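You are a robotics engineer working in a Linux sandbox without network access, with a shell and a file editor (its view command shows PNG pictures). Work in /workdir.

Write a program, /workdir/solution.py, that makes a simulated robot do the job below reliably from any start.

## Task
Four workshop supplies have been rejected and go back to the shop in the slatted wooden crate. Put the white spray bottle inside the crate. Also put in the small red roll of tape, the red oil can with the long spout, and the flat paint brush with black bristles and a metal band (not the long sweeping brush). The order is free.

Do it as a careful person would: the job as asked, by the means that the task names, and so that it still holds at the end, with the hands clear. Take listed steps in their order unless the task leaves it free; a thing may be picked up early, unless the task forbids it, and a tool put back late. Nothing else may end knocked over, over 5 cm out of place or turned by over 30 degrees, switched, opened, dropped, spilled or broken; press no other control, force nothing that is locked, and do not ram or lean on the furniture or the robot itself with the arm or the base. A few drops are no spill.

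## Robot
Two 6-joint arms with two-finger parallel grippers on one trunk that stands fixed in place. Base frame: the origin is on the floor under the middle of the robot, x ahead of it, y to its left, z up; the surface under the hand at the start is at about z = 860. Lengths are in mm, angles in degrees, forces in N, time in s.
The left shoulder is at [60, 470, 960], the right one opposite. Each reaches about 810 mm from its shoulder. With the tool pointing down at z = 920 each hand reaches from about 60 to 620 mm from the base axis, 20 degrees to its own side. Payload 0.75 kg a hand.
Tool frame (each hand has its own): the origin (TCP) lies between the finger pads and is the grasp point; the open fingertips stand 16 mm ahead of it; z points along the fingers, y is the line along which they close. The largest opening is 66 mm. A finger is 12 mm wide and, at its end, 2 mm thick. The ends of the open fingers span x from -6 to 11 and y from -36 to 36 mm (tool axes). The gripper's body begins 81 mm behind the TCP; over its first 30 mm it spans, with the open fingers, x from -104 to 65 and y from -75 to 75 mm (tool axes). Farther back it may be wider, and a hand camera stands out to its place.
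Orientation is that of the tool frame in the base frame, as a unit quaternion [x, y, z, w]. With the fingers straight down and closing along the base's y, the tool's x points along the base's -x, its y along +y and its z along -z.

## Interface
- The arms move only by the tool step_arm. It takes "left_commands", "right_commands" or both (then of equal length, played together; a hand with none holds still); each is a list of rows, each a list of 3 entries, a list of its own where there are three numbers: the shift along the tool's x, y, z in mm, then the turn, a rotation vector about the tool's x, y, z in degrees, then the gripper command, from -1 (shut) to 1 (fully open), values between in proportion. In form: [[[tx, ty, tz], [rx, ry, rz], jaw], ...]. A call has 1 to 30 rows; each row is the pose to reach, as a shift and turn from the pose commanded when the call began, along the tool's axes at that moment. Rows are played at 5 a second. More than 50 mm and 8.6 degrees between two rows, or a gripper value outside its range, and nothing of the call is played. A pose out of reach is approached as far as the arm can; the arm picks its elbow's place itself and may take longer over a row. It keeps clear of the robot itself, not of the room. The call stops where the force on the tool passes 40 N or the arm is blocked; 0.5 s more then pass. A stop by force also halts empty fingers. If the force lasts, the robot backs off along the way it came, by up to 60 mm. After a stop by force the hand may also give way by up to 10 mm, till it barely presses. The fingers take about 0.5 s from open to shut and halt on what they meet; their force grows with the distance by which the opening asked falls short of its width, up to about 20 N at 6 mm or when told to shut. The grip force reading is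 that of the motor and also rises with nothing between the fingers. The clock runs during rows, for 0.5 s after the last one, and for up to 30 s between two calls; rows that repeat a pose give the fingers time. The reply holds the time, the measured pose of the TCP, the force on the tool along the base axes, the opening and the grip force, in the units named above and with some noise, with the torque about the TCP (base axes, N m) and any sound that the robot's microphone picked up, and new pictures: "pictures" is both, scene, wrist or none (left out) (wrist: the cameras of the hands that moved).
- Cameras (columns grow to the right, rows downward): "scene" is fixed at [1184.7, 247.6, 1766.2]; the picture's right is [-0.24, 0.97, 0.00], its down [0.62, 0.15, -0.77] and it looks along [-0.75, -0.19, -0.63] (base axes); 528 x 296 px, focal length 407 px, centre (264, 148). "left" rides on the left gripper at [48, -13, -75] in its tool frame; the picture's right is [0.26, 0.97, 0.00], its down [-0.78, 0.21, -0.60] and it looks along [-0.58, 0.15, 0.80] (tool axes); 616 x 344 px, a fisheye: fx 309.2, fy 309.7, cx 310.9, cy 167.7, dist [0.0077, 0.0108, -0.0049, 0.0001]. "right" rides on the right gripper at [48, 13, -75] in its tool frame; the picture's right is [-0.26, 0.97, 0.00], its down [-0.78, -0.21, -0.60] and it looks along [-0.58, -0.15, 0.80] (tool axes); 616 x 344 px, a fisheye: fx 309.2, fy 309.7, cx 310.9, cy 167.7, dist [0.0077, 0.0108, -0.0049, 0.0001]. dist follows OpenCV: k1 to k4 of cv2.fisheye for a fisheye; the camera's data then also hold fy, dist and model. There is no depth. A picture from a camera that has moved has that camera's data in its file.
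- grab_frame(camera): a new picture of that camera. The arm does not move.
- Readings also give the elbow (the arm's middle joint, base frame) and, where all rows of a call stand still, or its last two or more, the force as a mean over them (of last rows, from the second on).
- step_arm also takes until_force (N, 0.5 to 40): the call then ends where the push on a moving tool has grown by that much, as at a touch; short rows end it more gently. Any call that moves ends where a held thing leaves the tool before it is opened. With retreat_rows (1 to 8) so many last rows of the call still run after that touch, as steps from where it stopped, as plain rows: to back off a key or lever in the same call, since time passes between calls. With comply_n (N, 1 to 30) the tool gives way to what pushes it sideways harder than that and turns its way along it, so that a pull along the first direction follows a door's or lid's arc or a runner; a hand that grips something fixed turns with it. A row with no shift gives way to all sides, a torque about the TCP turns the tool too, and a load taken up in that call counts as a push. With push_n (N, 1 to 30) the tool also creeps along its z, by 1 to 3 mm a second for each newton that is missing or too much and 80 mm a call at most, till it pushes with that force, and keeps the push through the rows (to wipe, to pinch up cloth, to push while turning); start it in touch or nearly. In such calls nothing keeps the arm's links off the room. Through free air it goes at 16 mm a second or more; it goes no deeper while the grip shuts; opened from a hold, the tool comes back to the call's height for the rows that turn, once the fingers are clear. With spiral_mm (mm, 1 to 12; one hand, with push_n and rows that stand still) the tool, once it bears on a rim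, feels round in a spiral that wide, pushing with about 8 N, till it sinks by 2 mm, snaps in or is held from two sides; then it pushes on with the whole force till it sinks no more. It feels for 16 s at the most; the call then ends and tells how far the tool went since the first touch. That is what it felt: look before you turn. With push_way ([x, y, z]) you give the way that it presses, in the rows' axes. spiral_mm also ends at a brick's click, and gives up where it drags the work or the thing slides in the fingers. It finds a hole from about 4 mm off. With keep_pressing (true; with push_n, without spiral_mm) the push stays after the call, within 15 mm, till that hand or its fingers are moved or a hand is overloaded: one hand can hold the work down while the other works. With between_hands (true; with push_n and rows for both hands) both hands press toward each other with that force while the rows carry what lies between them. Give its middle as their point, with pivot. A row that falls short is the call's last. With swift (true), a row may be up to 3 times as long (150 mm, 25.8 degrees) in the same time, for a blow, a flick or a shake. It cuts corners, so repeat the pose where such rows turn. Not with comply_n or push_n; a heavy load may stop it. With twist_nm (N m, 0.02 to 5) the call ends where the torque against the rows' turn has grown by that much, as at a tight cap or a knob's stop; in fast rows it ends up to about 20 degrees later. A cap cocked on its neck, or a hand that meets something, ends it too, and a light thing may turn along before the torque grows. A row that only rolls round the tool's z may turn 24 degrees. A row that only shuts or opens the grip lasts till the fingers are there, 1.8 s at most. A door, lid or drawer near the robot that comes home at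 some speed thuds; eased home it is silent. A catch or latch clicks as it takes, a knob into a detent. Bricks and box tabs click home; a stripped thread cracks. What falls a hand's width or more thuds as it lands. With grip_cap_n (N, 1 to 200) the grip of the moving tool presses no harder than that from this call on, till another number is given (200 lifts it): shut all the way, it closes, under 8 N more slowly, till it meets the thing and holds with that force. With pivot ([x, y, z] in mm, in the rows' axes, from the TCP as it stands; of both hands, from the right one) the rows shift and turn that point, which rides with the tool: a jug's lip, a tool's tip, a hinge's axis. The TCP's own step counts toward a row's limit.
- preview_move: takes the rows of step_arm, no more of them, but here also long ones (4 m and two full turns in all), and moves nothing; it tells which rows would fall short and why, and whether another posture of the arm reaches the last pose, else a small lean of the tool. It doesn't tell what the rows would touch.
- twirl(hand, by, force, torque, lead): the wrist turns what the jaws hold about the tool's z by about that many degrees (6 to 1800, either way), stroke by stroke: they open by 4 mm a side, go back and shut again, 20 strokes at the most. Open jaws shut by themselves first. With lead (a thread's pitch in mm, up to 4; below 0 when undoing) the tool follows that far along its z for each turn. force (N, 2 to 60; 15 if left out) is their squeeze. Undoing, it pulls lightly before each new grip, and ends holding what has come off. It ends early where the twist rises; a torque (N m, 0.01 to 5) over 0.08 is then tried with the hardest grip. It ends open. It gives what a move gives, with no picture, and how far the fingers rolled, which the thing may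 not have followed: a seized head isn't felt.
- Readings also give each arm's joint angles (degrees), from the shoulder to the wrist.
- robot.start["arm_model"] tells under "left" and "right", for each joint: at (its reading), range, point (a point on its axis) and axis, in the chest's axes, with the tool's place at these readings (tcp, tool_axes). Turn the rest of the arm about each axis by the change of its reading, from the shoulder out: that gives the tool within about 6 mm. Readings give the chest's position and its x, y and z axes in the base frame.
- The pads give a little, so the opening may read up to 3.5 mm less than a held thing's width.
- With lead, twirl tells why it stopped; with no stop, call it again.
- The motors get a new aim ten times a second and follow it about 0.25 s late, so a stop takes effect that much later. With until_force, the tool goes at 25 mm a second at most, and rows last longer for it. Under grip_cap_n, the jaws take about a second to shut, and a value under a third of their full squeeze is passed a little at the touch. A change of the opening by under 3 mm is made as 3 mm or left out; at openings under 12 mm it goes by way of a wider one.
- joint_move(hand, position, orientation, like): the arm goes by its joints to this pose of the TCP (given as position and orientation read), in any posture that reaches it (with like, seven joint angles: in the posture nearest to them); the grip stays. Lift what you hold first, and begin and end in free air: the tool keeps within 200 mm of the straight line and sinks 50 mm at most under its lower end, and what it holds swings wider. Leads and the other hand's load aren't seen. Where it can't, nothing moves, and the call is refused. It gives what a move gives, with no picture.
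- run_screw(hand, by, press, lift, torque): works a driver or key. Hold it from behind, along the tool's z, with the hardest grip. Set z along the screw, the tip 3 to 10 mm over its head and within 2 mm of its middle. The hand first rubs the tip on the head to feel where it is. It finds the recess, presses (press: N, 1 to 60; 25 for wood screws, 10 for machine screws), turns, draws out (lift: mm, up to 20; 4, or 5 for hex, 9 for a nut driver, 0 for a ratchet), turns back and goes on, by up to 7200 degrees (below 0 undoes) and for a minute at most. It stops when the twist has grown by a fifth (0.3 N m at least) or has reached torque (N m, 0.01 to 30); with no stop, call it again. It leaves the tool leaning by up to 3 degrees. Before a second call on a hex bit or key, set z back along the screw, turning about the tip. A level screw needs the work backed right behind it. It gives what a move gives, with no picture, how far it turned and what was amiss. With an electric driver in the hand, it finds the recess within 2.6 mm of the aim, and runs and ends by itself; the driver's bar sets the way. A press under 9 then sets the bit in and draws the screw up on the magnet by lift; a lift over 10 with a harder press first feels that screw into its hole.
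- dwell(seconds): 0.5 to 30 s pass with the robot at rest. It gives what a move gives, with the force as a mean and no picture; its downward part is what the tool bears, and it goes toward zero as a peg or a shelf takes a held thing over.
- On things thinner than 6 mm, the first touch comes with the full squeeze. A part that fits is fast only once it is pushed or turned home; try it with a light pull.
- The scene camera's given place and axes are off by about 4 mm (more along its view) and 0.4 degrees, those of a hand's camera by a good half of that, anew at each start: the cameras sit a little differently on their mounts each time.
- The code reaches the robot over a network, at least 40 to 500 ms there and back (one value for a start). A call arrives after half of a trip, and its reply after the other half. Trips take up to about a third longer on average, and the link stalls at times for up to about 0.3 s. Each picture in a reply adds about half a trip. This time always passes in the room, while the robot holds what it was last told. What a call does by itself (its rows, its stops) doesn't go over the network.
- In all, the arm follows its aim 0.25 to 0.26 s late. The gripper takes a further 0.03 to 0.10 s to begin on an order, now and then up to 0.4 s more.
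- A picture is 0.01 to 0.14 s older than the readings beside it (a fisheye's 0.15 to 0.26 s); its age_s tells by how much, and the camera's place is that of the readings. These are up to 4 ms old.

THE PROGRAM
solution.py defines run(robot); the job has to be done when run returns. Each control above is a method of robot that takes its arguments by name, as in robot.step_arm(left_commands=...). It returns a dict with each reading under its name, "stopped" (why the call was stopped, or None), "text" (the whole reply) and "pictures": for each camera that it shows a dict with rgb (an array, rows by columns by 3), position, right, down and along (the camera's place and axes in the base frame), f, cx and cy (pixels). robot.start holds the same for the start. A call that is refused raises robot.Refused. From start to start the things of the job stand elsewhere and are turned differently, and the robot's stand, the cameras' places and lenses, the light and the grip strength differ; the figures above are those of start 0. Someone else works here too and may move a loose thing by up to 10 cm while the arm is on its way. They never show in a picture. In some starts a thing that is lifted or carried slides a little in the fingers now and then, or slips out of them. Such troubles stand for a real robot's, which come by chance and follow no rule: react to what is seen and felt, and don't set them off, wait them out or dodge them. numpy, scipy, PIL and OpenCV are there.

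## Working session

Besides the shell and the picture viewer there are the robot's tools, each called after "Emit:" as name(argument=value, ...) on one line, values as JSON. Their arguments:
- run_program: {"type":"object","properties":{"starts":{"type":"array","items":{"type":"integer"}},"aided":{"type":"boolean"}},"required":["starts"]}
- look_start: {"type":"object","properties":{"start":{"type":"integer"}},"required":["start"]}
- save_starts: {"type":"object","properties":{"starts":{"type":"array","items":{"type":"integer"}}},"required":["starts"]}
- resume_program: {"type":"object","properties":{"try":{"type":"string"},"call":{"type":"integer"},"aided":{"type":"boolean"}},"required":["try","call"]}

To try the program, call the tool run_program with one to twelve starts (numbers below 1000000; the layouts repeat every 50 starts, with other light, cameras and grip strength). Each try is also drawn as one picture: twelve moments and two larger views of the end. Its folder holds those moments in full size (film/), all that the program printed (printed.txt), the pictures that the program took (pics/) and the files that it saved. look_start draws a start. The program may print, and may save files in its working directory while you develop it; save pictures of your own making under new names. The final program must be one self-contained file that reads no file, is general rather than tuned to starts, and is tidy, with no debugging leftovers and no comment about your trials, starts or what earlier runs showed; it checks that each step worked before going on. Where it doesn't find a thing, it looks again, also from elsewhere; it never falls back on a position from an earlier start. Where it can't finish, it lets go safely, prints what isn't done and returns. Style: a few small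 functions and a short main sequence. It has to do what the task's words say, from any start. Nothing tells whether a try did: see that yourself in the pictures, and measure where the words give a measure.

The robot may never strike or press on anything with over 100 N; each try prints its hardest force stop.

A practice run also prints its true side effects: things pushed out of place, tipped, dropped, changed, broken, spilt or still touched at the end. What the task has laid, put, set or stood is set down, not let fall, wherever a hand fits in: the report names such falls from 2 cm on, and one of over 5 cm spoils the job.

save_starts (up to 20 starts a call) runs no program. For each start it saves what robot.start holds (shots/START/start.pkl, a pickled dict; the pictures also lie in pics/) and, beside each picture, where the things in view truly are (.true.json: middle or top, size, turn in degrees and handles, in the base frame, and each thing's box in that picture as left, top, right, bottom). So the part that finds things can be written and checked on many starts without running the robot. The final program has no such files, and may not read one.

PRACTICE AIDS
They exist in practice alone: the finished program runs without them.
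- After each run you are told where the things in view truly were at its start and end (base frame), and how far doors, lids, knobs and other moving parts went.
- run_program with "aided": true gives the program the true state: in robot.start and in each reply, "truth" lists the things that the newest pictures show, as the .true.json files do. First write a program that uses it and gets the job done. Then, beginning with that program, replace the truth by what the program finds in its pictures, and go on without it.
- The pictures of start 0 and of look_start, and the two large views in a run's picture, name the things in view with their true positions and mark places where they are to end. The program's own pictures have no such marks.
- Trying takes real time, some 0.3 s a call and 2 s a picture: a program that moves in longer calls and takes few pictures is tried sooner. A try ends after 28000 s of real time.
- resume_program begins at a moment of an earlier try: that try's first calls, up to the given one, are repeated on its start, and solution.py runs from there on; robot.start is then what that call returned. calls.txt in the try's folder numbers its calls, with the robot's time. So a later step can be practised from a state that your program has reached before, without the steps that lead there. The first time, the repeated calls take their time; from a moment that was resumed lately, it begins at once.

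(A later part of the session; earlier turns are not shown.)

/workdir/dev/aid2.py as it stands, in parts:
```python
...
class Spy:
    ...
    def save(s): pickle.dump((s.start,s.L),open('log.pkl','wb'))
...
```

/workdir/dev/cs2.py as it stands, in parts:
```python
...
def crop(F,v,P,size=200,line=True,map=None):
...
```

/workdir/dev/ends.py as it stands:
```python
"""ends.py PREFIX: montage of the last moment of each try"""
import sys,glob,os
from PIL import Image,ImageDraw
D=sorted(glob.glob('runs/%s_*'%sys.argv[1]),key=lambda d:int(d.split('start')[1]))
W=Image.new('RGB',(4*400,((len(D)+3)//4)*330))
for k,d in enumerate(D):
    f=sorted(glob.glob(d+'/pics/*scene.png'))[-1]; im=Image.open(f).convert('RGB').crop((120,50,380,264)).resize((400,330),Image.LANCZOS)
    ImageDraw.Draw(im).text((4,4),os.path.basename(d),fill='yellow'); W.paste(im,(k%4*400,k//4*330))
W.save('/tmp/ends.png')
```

Emit:
run_program(starts=[211,212,213,214,215,216,217,218,219,220,221,222], aided=false)

```text
start 211: the program ran to its end; ended at 453 s after 211 calls; force stops 0; side effects: none; picture: runs/029_start211/film.png
truly, at the start (base frame, mm): spray bottle middle [332.0, -297.0, 995.0], turned -3.0 degrees; wooden crate middle [449.0, -26.0, 965.0], turned 172.0 degrees; insulating tape middle [300.0, -381.0, 869.0], turned 82.0 degrees; oil can middle [449.0, 231.0, 953.0], turned 176.0 degrees; paint brush middle [344.0, 399.0, 868.0], turned -54.0 degrees; spray bottle trigger middle [295.0, -295.0, 1085.0], turned to -0.0 degrees (shut 0.0, open 20.0); hex bolt middle [482.0, -438.0, 888.0], turned -163.0 degrees; hex bolt middle [502.0, -373.0, 866.0], turned -109.0 degrees; hex nut middle [538.0, -432.0, 864.0], turned 180.0 degrees; pine test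 block middle [535.0, 600.0, 879.0], turned -177.0 degrees; 9/16 inch spanner middle [565.0, 395.0, 864.0], turned -172.0 degrees; hex nut middle [568.0, -369.0, 864.0], turned -157.0 degrees; flat washer middle [586.0, -422.0, 861.0], turned -169.0 degrees; flat washer middle [614.0, -397.0, 861.0], turned -158.0 degrees; sanding block middle [630.0, 560.0, 875.0], turned -94.0 degrees; flat washer middle [629.0, -438.0, 861.0], turned -180.0 degrees
truly, at the end (base frame, mm): spray bottle middle [538.0, -17.0, 1007.0], turned -74.0 degrees; wooden crate middle [449.0, -26.0, 965.0], turned 172.0 degrees; insulating tape middle [334.0, -79.0, 881.0], turned -88.0 degrees; oil can middle [461.0, 57.0, 965.0], turned -162.0 degrees; paint brush middle [397.0, -15.0, 880.0], turned -57.0 degrees; hex bolt middle [482.0, -438.0, 888.0], turned -163.0 degrees; hex bolt middle [502.0, -373.0, 866.0], turned -109.0 degrees; hex nut middle [538.0, -432.0, 864.0], turned 180.0 degrees; pine test block middle [535.0, 600.0, 879.0], turned -177.0 degrees; 9/16 inch spanner middle [565.0, 395.0, 864.0], turned -172.0 degrees; hex nut middle [551.0, -344.0, 864.0], turned -134.0 degrees; hex nut middle [568.0, -369.0, 864.0], turned -157.0 degrees; flat washer middle [586.0, -422.0, 861.0], turned -169.0 degrees
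truly, parts that move: spray bottle trigger turns from 0 (shut) to 20 (open) degrees: -0 at the start, -0 to -0 on the way, -0 at the end; hanger wheel turns from 0 (shut) to 360 (open) degrees: 0 at the start, 0 to 0 on the way, 0 at the end
The paint brush is in the crate.
The roll of tape is in the crate.
The oil can is in the crate.
The spray bottle is in the crate.

start 212: the program ran to its end; ended at 796 s after 386 calls; force stops 0; side effects: none; picture: runs/029_start212/film.png
truly, at the start (base frame, mm): spray bottle middle [438.0, -326.0, 995.0], turned -114.0 degrees; wooden crate middle [513.0, 34.0, 965.0], turned -4.0 degrees; insulating tape middle [325.0, -362.0, 869.0], turned 110.0 degrees; oil can middle [438.0, 257.0, 953.0], turned -4.0 degrees; paint brush middle [331.0, 445.0, 868.0], turned 103.0 degrees; spray bottle trigger middle [453.0, -292.0, 1085.0], turned to -0.0 degrees (shut 0.0, open 20.0); hex bolt middle [532.0, -388.0, 888.0], turned -163.0 degrees; hex nut middle [588.0, -382.0, 864.0], turned 180.0 degrees; 9/16 inch spanner middle [615.0, 445.0, 864.0], turned -172.0 degrees; pine test block middle [585.0, 650.0, 879.0], turned -177.0 degrees
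truly, at the end (base frame, mm): spray bottle middle [477.0, 88.0, 1007.0], turned -31.0 degrees; wooden crate middle [513.0, 33.0, 965.0], turned -4.0 degrees; insulating tape middle [394.0, 0.0, 881.0], turned -167.0 degrees; oil can middle [604.0, 32.0, 965.0], turned 174.0 degrees; paint brush middle [462.0, 39.0, 880.0], turned -43.0 degrees; hex bolt middle [532.0, -388.0, 888.0], turned -163.0 degrees; spray bottle trigger middle [445.0, 107.0, 1097.0], turned to -0.0 degrees (shut 0.0, open 20.0); hex bolt middle [552.0, -323.0, 866.0], turned -109.0 degrees; hex nut middle [588.0, -382.0, 864.0], turned 180.0 degrees
truly, parts that move: spray bottle trigger turns from 0 (shut) to 20 (open) degrees: -0 at the start, -0 to -0 on the way, -0 at the end; hanger wheel turns from 0 (shut) to 360 (open) degrees: 0 at the start, 0 to 0 on the way, 0 at the end
Setback: the oil can is not in the fingers
The paint brush is in the crate.
The roll of tape is in the crate.
The oil can is in the crate.
The spray bottle is in the crate.

start 213: the program ran to its end; ended at 648 s after 250 calls; force stops 0; side effects: none; picture: runs/029_start213/film.png
truly, at the start (base frame, mm): spray bottle middle [337.0, -270.0, 995.0], turned -139.0 degrees; wooden crate middle [520.0, 10.0, 965.0], turned -180.0 degrees; insulating tape middle [472.0, -477.0, 869.0], turned -172.0 degrees; oil can middle [455.0, 239.0, 953.0], turned -19.0 degrees; paint brush middle [344.0, 473.0, 868.0], turned -71.0 degrees; spray bottle trigger middle [364.0, -246.0, 1085.0], turned to -0.0 degrees (shut 0.0, open 20.0); hex bolt middle [532.0, -388.0, 888.0], turned -163.0 degrees; hex bolt middle [552.0, -323.0, 866.0], turned -109.0 degrees; hex nut middle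 [588.0, -382.0, 864.0], turned 180.0 degrees; 9/16 inch spanner middle [615.0, 445.0, 864.0], turned -172.0 degrees; hex bolt middle [553.0, -271.0, 866.0], turned 83.0 degrees; pine test block middle [585.0, 650.0, 879.0], turned -177.0 degrees
truly, at the end (base frame, mm): spray bottle middle [598.0, -75.0, 1007.0], turned -159.0 degrees; wooden crate middle [520.0, 10.0, 965.0], turned -180.0 degrees; insulating tape middle [401.0, -36.0, 881.0], turned -106.0 degrees; oil can middle [596.0, 3.0, 965.0], turned 143.0 degrees; paint brush middle [463.0, 15.0, 880.0], turned -52.0 degrees; hex bolt middle [532.0, -388.0, 888.0], turned -163.0 degrees; hex bolt middle [552.0, -323.0, 866.0], turned -109.0 degrees; hex nut middle [588.0, -382.0, 864.0], turned 180.0 degrees
truly, parts that move: spray bottle trigger turns from 0 (shut) to 20 (open) degrees: -0 at the start, -0 to -0 on the way, -0 at the end; hanger wheel turns from 0 (shut) to 360 (open) degrees: 0 at the start, 0 to 0 on the way, 0 at the end
The paint brush is in the crate.
The roll of tape is in the crate.
The oil can is in the crate.
The spray bottle is in the crate.

start 214: the program ran to its end; ended at 627 s after 275 calls; force stops 0; side effects: none; picture: runs/029_start214/film.png
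truly, at the start (base frame, mm): spray bottle middle [421.0, -429.0, 995.0], turned -94.0 degrees; wooden crate middle [470.0, -40.0, 965.0], turned -180.0 degrees; insulating tape middle [311.0, -337.0, 869.0], turned -163.0 degrees; oil can middle [410.0, 183.0, 953.0], turned 11.0 degrees; paint brush middle [350.0, 312.0, 868.0], turned -8.0 degrees; spray bottle trigger middle [423.0, -392.0, 1085.0], turned to -0.0 degrees (shut 0.0, open 20.0); hex bolt middle [482.0, -438.0, 888.0], turned -163.0 degrees; hex bolt middle [502.0, -373.0, 866.0], turned -109.0 degrees; hex bolt middle [503.0, -321.0, 866.0], turned 83.0 degrees; pine test block middle [535.0, 600.0, 879.0], turned -177.0 degrees; 9/16 inch spanner middle [565.0, 395.0, 864.0], turned -172.0 degrees; hex nut middle [551.0, -344.0, 864.0], turned -134.0 degrees; hex nut middle [568.0, -369.0, 864.0], turned -157.0 degrees; flat washer middle [586.0, -422.0, 861.0], turned -169.0 degrees; flat washer middle [578.0, -311.0, 861.0], turned -125.0 degrees; flat washer middle [614.0, -397.0, 861.0], turned -158.0 degrees
truly, at the end (base frame, mm): spray bottle middle [447.0, 46.0, 1007.0], turned -14.0 degrees; wooden crate middle [470.0, -40.0, 965.0], turned -180.0 degrees; insulating tape middle [346.0, -93.0, 881.0], turned 122.0 degrees; oil can middle [553.0, -50.0, 965.0], turned 148.0 degrees; paint brush middle [414.0, -33.0, 880.0], turned -54.0 degrees; hex bolt middle [482.0, -438.0, 888.0], turned -163.0 degrees; hex bolt middle [502.0, -373.0, 866.0], turned -109.0 degrees; hex nut middle [538.0, -432.0, 864.0], turned 180.0 degrees; pine test block middle [535.0, 600.0, 879.0], turned -177.0 degrees; hex bolt middle [503.0, -321.0, 866.0], turned 83.0 degrees; 9/16 inch spanner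 middle [565.0, 395.0, 864.0], turned -172.0 degrees; hex nut middle [551.0, -344.0, 864.0], turned -134.0 degrees; hex nut middle [568.0, -369.0, 864.0], turned -157.0 degrees
truly, parts that move: spray bottle trigger turns from 0 (shut) to 20 (open) degrees: -0 at the start, -0 to -0 on the way, -0 at the end; hanger wheel turns from 0 (shut) to 360 (open) degrees: 0 at the start, 0 to 0 on the way, 0 at the end
Setback: the paint brush seems to have been moved
The paint brush is in the crate.
The roll of tape is in the crate.
The oil can is in the crate.
The spray bottle is in the crate.

start 215: the program ran to its end; ended at 569 s after 283 calls; force stops 0; side effects: none; picture: runs/029_start215/film.png
truly, at the start (base frame, mm): spray bottle middle [311.0, -207.0, 995.0], turned 169.0 degrees; wooden crate middle [470.0, 60.0, 965.0], turned -180.0 degrees; insulating tape middle [348.0, -445.0, 869.0], turned 147.0 degrees; oil can middle [415.0, 334.0, 953.0], turned 1.0 degrees; paint brush middle [302.0, 550.0, 868.0], turned -113.0 degrees; spray bottle trigger middle [347.0, -215.0, 1085.0], turned to -0.0 degrees (shut 0.0, open 20.0); hex bolt middle [482.0, -338.0, 888.0], turned -163.0 degrees; 9/16 inch spanner middle [565.0, 495.0, 864.0], turned -172.0 degrees; hex bolt middle [502.0, -273.0, 866.0], turned -109.0 degrees; pine test block middle [535.0, 700.0, 879.0], turned -177.0 degrees; lag screw middle [618.0, 427.0, 866.0], turned -93.0 degrees; lag screw middle [618.0, 397.0, 866.0], turned -91.0 degrees
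truly, at the end (base frame, mm): spray bottle middle [334.0, 67.0, 1007.0], turned -101.0 degrees; wooden crate middle [470.0, 60.0, 965.0], turned 180.0 degrees; insulating tape middle [381.0, -3.0, 881.0], turned -134.0 degrees; oil can middle [583.0, 53.0, 965.0], turned 121.0 degrees; paint brush middle [439.0, 64.0, 880.0], turned -43.0 degrees; spray bottle trigger middle [341.0, 103.0, 1097.0], turned to -0.0 degrees (shut 0.0, open 20.0); hex bolt middle [482.0, -338.0, 888.0], turned -163.0 degrees; 9/16 inch spanner middle [565.0, 495.0, 864.0], turned -172.0 degrees; hex bolt middle [502.0, -273.0, 866.0], turned -109.0 degrees
truly, parts that move: spray bottle trigger turns from 0 (shut) to 20 (open) degrees: -0 at the start, -0 to -0 on the way, -0 at the end; hanger wheel turns from 0 (shut) to 360 (open) degrees: 0 at the start, 0 to 0 on the way, 0 at the end
The paint brush is in the crate.
The roll of tape is in the crate.
The oil can is in the crate.
The spray bottle is in the crate.

start 216: the program ran to its end; ended at 539 s after 240 calls; force stops 1, the hardest at 40 N; side effects: none; picture: runs/029_start216/film.png
truly, at the start (base frame, mm): spray bottle middle [374.0, -335.0, 995.0], turned 68.0 degrees; wooden crate middle [410.0, -7.0, 965.0], turned -2.0 degrees; insulating tape middle [407.0, -533.0, 869.0], turned -132.0 degrees; oil can middle [440.0, 220.0, 953.0], turned -180.0 degrees; paint brush middle [332.0, 412.0, 868.0], turned -95.0 degrees; hex bolt middle [482.0, -438.0, 888.0], turned -163.0 degrees; hex bolt middle [502.0, -373.0, 866.0], turned -109.0 degrees; hex nut middle [538.0, -432.0, 864.0], turned 180.0 degrees; hex bolt middle [503.0, -321.0, 866.0], turned 83.0 degrees; pine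 test block middle [535.0, 600.0, 879.0], turned -177.0 degrees; 9/16 inch spanner middle [565.0, 395.0, 864.0], turned -172.0 degrees; hex nut middle [551.0, -344.0, 864.0], turned -134.0 degrees; hex nut middle [568.0, -369.0, 864.0], turned -157.0 degrees; flat washer middle [586.0, -422.0, 861.0], turned -169.0 degrees; flat washer middle [578.0, -311.0, 861.0], turned -125.0 degrees; flat washer middle [614.0, -397.0, 861.0], turned -158.0 degrees
truly, at the end (base frame, mm): spray bottle middle [496.0, 10.0, 1007.0], turned 121.0 degrees; wooden crate middle [410.0, -7.0, 965.0], turned -2.0 degrees; insulating tape middle [279.0, -63.0, 881.0], turned -146.0 degrees; oil can middle [404.0, 81.0, 965.0], turned -158.0 degrees; paint brush middle [360.0, -8.0, 880.0], turned -42.0 degrees; hex bolt middle [482.0, -438.0, 888.0], turned -163.0 degrees; hex bolt middle [502.0, -373.0, 866.0], turned -109.0 degrees; pine test block middle [535.0, 600.0, 879.0], turned -177.0 degrees; hex nut middle [538.0, -432.0, 864.0], turned 180.0 degrees; hex bolt middle [503.0, -321.0, 866.0], turned 83.0 degrees; 9/16 inch spanner middle [565.0, 395.0, 864.0], turned -172.0 degrees; hex nut middle [568.0, -369.0, 864.0], turned -157.0 degrees
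truly, parts that move: spray bottle trigger turns from 0 (shut) to 20 (open) degrees: -0 at the start, -0 to -0 on the way, -0 at the end; hanger wheel turns from 0 (shut) to 360 (open) degrees: 0 at the start, 0 to 0 on the way, 0 at the end
Setback: the roll of tape seems to have been moved
The paint brush is in the crate.
The roll of tape is in the crate.
The oil can is in the crate.
The spray bottle is in the crate.

start 217: the program ran to its end; ended at 663 s after 276 calls; force stops 0; side effects: none; picture: runs/029_start217/film.png
truly, at the start (base frame, mm): spray bottle middle [427.0, -330.0, 995.0], turned 124.0 degrees; wooden crate middle [520.0, -90.0, 965.0], turned -180.0 degrees; insulating tape middle [496.0, -582.0, 869.0], turned 144.0 degrees; oil can middle [442.0, 128.0, 953.0], turned 174.0 degrees; paint brush middle [380.0, 350.0, 868.0], turned -134.0 degrees; hex bolt middle [532.0, -488.0, 888.0], turned -163.0 degrees; hex bolt middle [552.0, -423.0, 866.0], turned -109.0 degrees; hex bolt middle [553.0, -371.0, 866.0], turned 83.0 degrees; pine test block middle [585.0, 550.0, 879.0], turned -177.0 degrees; safety goggles middle [370.0, 790.0, 897.0], turned -80.0 degrees; hex nut middle [588.0, -482.0, 864.0], turned 180.0 degrees; hex nut middle [601.0, -394.0, 864.0], turned -134.0 degrees; hex nut middle [618.0, -419.0, 864.0], turned -157.0 degrees; 9/16 inch spanner middle [615.0, 345.0, 864.0], turned -172.0 degrees; flat washer middle [636.0, -472.0, 861.0], turned -169.0 degrees
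truly, at the end (base frame, mm): spray bottle middle [576.0, -145.0, 1007.0], turned 129.0 degrees; wooden crate middle [520.0, -89.0, 965.0], turned 180.0 degrees; insulating tape middle [394.0, -133.0, 881.0], turned 2.0 degrees; oil can middle [508.0, -19.0, 965.0], turned 151.0 degrees; paint brush middle [449.0, -70.0, 880.0], turned -57.0 degrees; hex bolt middle [532.0, -488.0, 888.0], turned -163.0 degrees; hex bolt middle [552.0, -423.0, 866.0], turned -109.0 degrees; hex bolt middle [553.0, -371.0, 866.0], turned 83.0 degrees; hex nut middle [588.0, -482.0, 864.0], turned 180.0 degrees; safety goggles middle [370.0, 790.0, 897.0], turned -80.0 degrees; pine test block middle [585.0, 550.0, 879.0], turned -177.0 degrees
truly, parts that move: spray bottle trigger turns from 0 (shut) to 20 (open) degrees: -0 at the start, -0 to -0 on the way, -0 at the end; hanger wheel turns from 0 (shut) to 360 (open) degrees: 0 at the start, 0 to 0 on the way, 0 at the end
Setback: the paint brush seems to have been moved
The paint brush is in the crate.
The roll of tape is in the crate.
The oil can is in the crate.
The spray bottle is in the crate.

start 218: the program ran to its end; ended at 473 s after 211 calls; force stops 0; side effects: none; picture: runs/029_start218/film.png
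truly, at the start (base frame, mm): spray bottle middle [336.0, -300.0, 995.0], turned 130.0 degrees; wooden crate middle [462.0, -65.0, 965.0], turned 177.0 degrees; insulating tape middle [366.0, -538.0, 869.0], turned -26.0 degrees; oil can middle [423.0, 168.0, 953.0], turned 166.0 degrees; paint brush middle [332.0, 359.0, 868.0], turned -115.0 degrees; hex bolt middle [482.0, -488.0, 888.0], turned -163.0 degrees; hex bolt middle [502.0, -423.0, 866.0], turned -109.0 degrees; hex bolt middle [503.0, -371.0, 866.0], turned 83.0 degrees; pine test block middle [535.0, 550.0, 879.0], turned -177.0 degrees; hex nut middle [538.0, -482.0, 864.0], turned 180.0 degrees; hex nut middle [551.0, -394.0, 864.0], turned -134.0 degrees; hex nut middle [568.0, -419.0, 864.0], turned -157.0 degrees; flat washer middle [586.0, -472.0, 861.0], turned -169.0 degrees; 9/16 inch spanner middle [565.0, 345.0, 864.0], turned -172.0 degrees; safety goggles middle [320.0, 790.0, 897.0], turned -80.0 degrees; flat washer middle [578.0, -361.0, 861.0], turned -125.0 degrees
truly, at the end (base frame, mm): spray bottle middle [522.0, -77.0, 1007.0], turned 124.0 degrees; wooden crate middle [462.0, -65.0, 965.0], turned 177.0 degrees; insulating tape middle [336.0, -103.0, 881.0], turned -136.0 degrees; oil can middle [447.0, 18.0, 965.0], turned 170.0 degrees; paint brush middle [404.0, -54.0, 880.0], turned -55.0 degrees; hex bolt middle [482.0, -488.0, 888.0], turned -163.0 degrees; hex bolt middle [502.0, -423.0, 866.0], turned -109.0 degrees; hex bolt middle [503.0, -371.0, 866.0], turned 83.0 degrees; hex nut middle [538.0, -482.0, 864.0], turned 180.0 degrees; pine test block middle [535.0, 550.0, 879.0], turned -177.0 degrees; hex nut middle [551.0, -394.0, 864.0], turned -134.0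 degrees; hex nut middle [568.0, -419.0, 864.0], turned -157.0 degrees; safety goggles middle [320.0, 790.0, 897.0], turned -80.0 degrees; flat washer middle [586.0, -472.0, 861.0], turned -169.0 degrees
truly, parts that move: spray bottle trigger turns from 0 (shut) to 20 (open) degrees: -0 at the start, -0 to -0 on the way, -0 at the end; hanger wheel turns from 0 (shut) to 360 (open) degrees: 0 at the start, 0 to 0 on the way, 0 at the end
The paint brush is in the crate.
The roll of tape is in the crate.
The oil can is in the crate.
The spray bottle is in the crate.

start 219: the program ran to its end; ended at 748 s after 360 calls; force stops 3, the hardest at 40 N; side effects: none; picture: runs/029_start219/film.png
truly, at the start (base frame, mm): spray bottle middle [360.0, -263.0, 995.0], turned 9.0 degrees; wooden crate middle [470.0, -40.0, 965.0], turned -180.0 degrees; insulating tape middle [252.0, -400.0, 869.0], turned 171.0 degrees; oil can middle [341.0, 208.0, 953.0], turned -150.0 degrees; paint brush middle [324.0, 410.0, 868.0], turned -54.0 degrees; spray bottle trigger middle [323.0, -269.0, 1085.0], turned to -0.0 degrees (shut 0.0, open 20.0); hex bolt middle [482.0, -438.0, 888.0], turned -163.0 degrees; hex bolt middle [502.0, -373.0, 866.0], turned -109.0 degrees; hex nut middle [538.0, -432.0, 864.0], turned 180.0 degrees; hex bolt middle [503.0, -321.0, 866.0], turned 83.0 degrees; pine test block middle [535.0, 600.0, 879.0], turned -177.0 degrees; 9/16 inch spanner middle [565.0, 395.0, 864.0], turned -172.0 degrees; flat washer middle [586.0, -422.0, 861.0], turned -169.0 degrees; flat washer middle [578.0, -311.0, 861.0], turned -125.0 degrees; flat washer middle [614.0, -397.0, 861.0], turned -158.0 degrees; flat washer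 middle [629.0, -438.0, 861.0], turned -180.0 degrees
truly, at the end (base frame, mm): spray bottle middle [441.0, 53.0, 1007.0], turned -23.0 degrees; wooden crate middle [470.0, -40.0, 965.0], turned 180.0 degrees; insulating tape middle [344.0, -92.0, 881.0], turned -142.0 degrees; oil can middle [543.0, -60.0, 965.0], turned 130.0 degrees; paint brush middle [412.0, -32.0, 880.0], turned -56.0 degrees; hex bolt middle [482.0, -438.0, 888.0], turned -163.0 degrees; hex bolt middle [502.0, -373.0, 866.0], turned -109.0 degrees; hex nut middle [538.0, -432.0, 864.0], turned 180.0 degrees; pine test block middle [535.0, 600.0, 879.0], turned -177.0 degrees; hex bolt middle [503.0, -321.0, 866.0], turned 83.0 degrees; 9/16 inch spanner middle [565.0, 395.0, 864.0], turned -172.0 degrees; hex nut middle [551.0, -344.0, 864.0], turned -134.0 degrees; hex nut middle [568.0, -369.0, 864.0], turned -157.0 degrees
truly, parts that move: spray bottle trigger turns from 0 (shut) to 20 (open) degrees: -0 at the start, -0 to -0 on the way, -0 at the end; hanger wheel turns from 0 (shut) to 360 (open) degrees: 0 at the start, 0 to 0 on the way, 0 at the end
Setback: the oil can is not in the fingers
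The paint brush is in the crate.
The roll of tape is in the crate.
The oil can is in the crate.
The spray bottle is in the crate.

start 220: the program ran to its end; ended at 562 s after 238 calls; force stops 0; side effects: none; picture: runs/029_start220/film.png
truly, at the start (base frame, mm): spray bottle middle [383.0, -262.0, 995.0], turned 115.0 degrees; wooden crate middle [351.0, 29.0, 965.0], turned -174.0 degrees; insulating tape middle [275.0, -346.0, 869.0], turned 78.0 degrees; oil can middle [413.0, 301.0, 953.0], turned 164.0 degrees; paint brush middle [322.0, 458.0, 868.0], turned -12.0 degrees; spray bottle trigger middle [399.0, -295.0, 1085.0], turned to -0.0 degrees (shut 0.0, open 20.0); hex bolt middle [482.0, -388.0, 888.0], turned -163.0 degrees; hex nut middle [538.0, -382.0, 864.0], turned 180.0 degrees; 9/16 inch spanner middle [565.0, 445.0, 864.0], turned -172.0 degrees; pine test block middle [535.0, 650.0, 879.0], turned -177.0 degrees; flat washer middle [586.0, -372.0, 861.0], turned -169.0 degrees; lag screw middle [618.0, 377.0, 866.0], turned -93.0 degrees; flat washer middle [614.0, -347.0, 861.0], turned -158.0 degrees; flat washer middle [629.0, -388.0, 861.0], turned -180.0 degrees
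truly, at the end (base frame, mm): spray bottle middle [299.0, 58.0, 1007.0], turned 155.0 degrees; wooden crate middle [351.0, 29.0, 965.0], turned -175.0 degrees; insulating tape middle [238.0, -28.0, 881.0], turned -155.0 degrees; oil can middle [398.0, -40.0, 965.0], turned 156.0 degrees; paint brush middle [440.0, 43.0, 880.0], turned -60.0 degrees; hex bolt middle [482.0, -388.0, 888.0], turned -163.0 degrees; hex nut middle [538.0, -382.0, 864.0], turned 180.0 degrees; 9/16 inch spanner middle [565.0, 445.0, 864.0], turned -172.0 degrees; pine test block middle [535.0, 650.0, 879.0], turned -177.0 degrees; hex bolt middle [503.0, -271.0, 866.0], turned 83.0 degrees; spray bottle trigger middle [332.0, 43.0, 1097.0], turned to -0.0 degrees (shut 0.0, open 20.0)
truly, parts that move: spray bottle trigger turns from 0 (shut) to 20 (open) degrees: -0 at the start, -0 to -0 on the way, -0 at the end; hanger wheel turns from 0 (shut) to 360 (open) degrees: 0 at the start, 0 to 0 on the way, 0 at the end
Setback: the paint brush seems to have been moved
The paint brush is in the crate.
The roll of tape is in the crate.
The oil can is in the crate.
The spray bottle is in the crate.

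start 221: the program ran to its end; ended at 607 s after 275 calls; force stops 0; side effects: none; picture: runs/029_start221/film.png
truly, at the start (base frame, mm): spray bottle middle [348.0, -166.0, 995.0], turned -50.0 degrees; wooden crate middle [470.0, 60.0, 965.0], turned -180.0 degrees; insulating tape middle [306.0, -311.0, 869.0], turned -28.0 degrees; oil can middle [321.0, 287.0, 953.0], turned -14.0 degrees; paint brush middle [383.0, 498.0, 868.0], turned 98.0 degrees; spray bottle trigger middle [325.0, -138.0, 1085.0], turned to -0.0 degrees (shut 0.0, open 20.0); hex bolt middle [482.0, -338.0, 888.0], turned -163.0 degrees; 9/16 inch spanner middle [565.0, 495.0, 864.0], turned -172.0 degrees; hex nut middle [538.0, -332.0, 864.0], turned 180.0 degrees; hex bolt middle [502.0, -273.0, 866.0], turned -109.0 degrees; hex bolt middle [503.0, -221.0, 866.0], turned 83.0 degrees; pine test block middle [535.0, 700.0, 879.0], turned -177.0 degrees; flat washer middle [586.0, -322.0, 861.0], turned -169.0 degrees; lag screw middle [618.0, 427.0, 866.0], turned -93.0 degrees; lag screw middle [618.0, 397.0, 866.0], turned -91.0 degrees
truly, at the end (base frame, mm): spray bottle middle [440.0, 127.0, 1007.0], turned -29.0 degrees; wooden crate middle [470.0, 60.0, 965.0], turned 180.0 degrees; insulating tape middle [389.0, 6.0, 881.0], turned -30.0 degrees; oil can middle [588.0, 41.0, 965.0], turned 126.0 degrees; paint brush middle [432.0, 67.0, 880.0], turned -38.0 degrees; spray bottle trigger middle [408.0, 144.0, 1097.0], turned to -0.0 degrees (shut 0.0, open 20.0); hex bolt middle [482.0, -338.0, 888.0], turned -163.0 degrees; 9/16 inch spanner middle [565.0, 495.0, 864.0], turned -172.0 degrees; hex bolt middle [502.0, -273.0, 866.0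], turned -109.0 degrees
truly, parts that move: spray bottle trigger turns from 0 (shut) to 20 (open) degrees: -0 at the start, -0 to -0 on the way, -0 at the end; hanger wheel turns from 0 (shut) to 360 (open) degrees: 0 at the start, 0 to 0 on the way, 0 at the end
Setback: the paint brush seems to be gone from its place
The paint brush is in the crate.
The roll of tape is in the crate.
The oil can is in the crate.
The spray bottle is in the crate.

start 222: the program ran to its end; ended at 684 s after 305 calls; force stops 0; side effects: none; picture: runs/029_start222/film.png
truly, at the start (base frame, mm): spray bottle middle [368.0, -298.0, 995.0], turned -80.0 degrees; wooden crate middle [520.0, -40.0, 965.0], turned -180.0 degrees; insulating tape middle [352.0, -459.0, 869.0], turned 83.0 degrees; oil can middle [542.0, 241.0, 953.0], turned -85.0 degrees; paint brush middle [418.0, 399.0, 868.0], turned -110.0 degrees; spray bottle trigger middle [361.0, -261.0, 1085.0], turned to -0.0 degrees (shut 0.0, open 20.0); hex bolt middle [532.0, -438.0, 888.0], turned -163.0 degrees; hex bolt middle [552.0, -373.0, 866.0], turned -109.0 degrees; hex bolt middle [553.0, -321.0, 866.0], turned 83.0 degrees; hex nut middle [588.0, -432.0, 864.0], turned 180.0 degrees; pine test block middle [585.0, 600.0, 879.0], turned -177.0 degrees; 9/16 inch spanner middle [615.0, 395.0, 864.0], turned -172.0 degrees; hex nut middle [601.0, -344.0, 864.0], turned -134.0 degrees; hex nut middle [618.0, -369.0, 864.0], turned -157.0 degrees
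truly, at the end (base frame, mm): spray bottle middle [612.0, -39.0, 1007.0], turned -159.0 degrees; wooden crate middle [520.0, -40.0, 965.0], turned 180.0 degrees; insulating tape middle [398.0, -94.0, 881.0], turned 170.0 degrees; oil can middle [500.0, 45.0, 965.0], turned 177.0 degrees; paint brush middle [459.0, -28.0, 880.0], turned -53.0 degrees; hex bolt middle [532.0, -438.0, 888.0], turned -163.0 degrees; hex bolt middle [552.0, -373.0, 866.0], turned -109.0 degrees; hex bolt middle [553.0, -321.0, 866.0], turned 83.0 degrees; hex nut middle [588.0, -432.0, 864.0], turned 180.0 degrees
truly, parts that move: spray bottle trigger turns from 0 (shut) to 20 (open) degrees: -0 at the start, -0 to -0 on the way, -0 at the end; hanger wheel turns from 0 (shut) to 360 (open) degrees: 0 at the start, 0 to 0 on the way, 0 at the end
Setback: the paint brush is not in the fingers
Setback: the paint brush seems to have been moved
The paint brush is in the crate.
The roll of tape is in the crate.
The oil can is in the crate.
The spray bottle is in the crate.
```

```bash
cd /workdir && python dev/ends.py 029 && python - <<'E'
from PIL import Image
W=Image.new('RGB',(1280,1200))
for k,n in enumerate((212,219)):
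    W.paste(Image.open(f'runs/029_start{n}/film.png').crop((0,0,1280,600)),(0,600*k))
W.save('/tmp/a.png')
E
```

```text
(no output)
```

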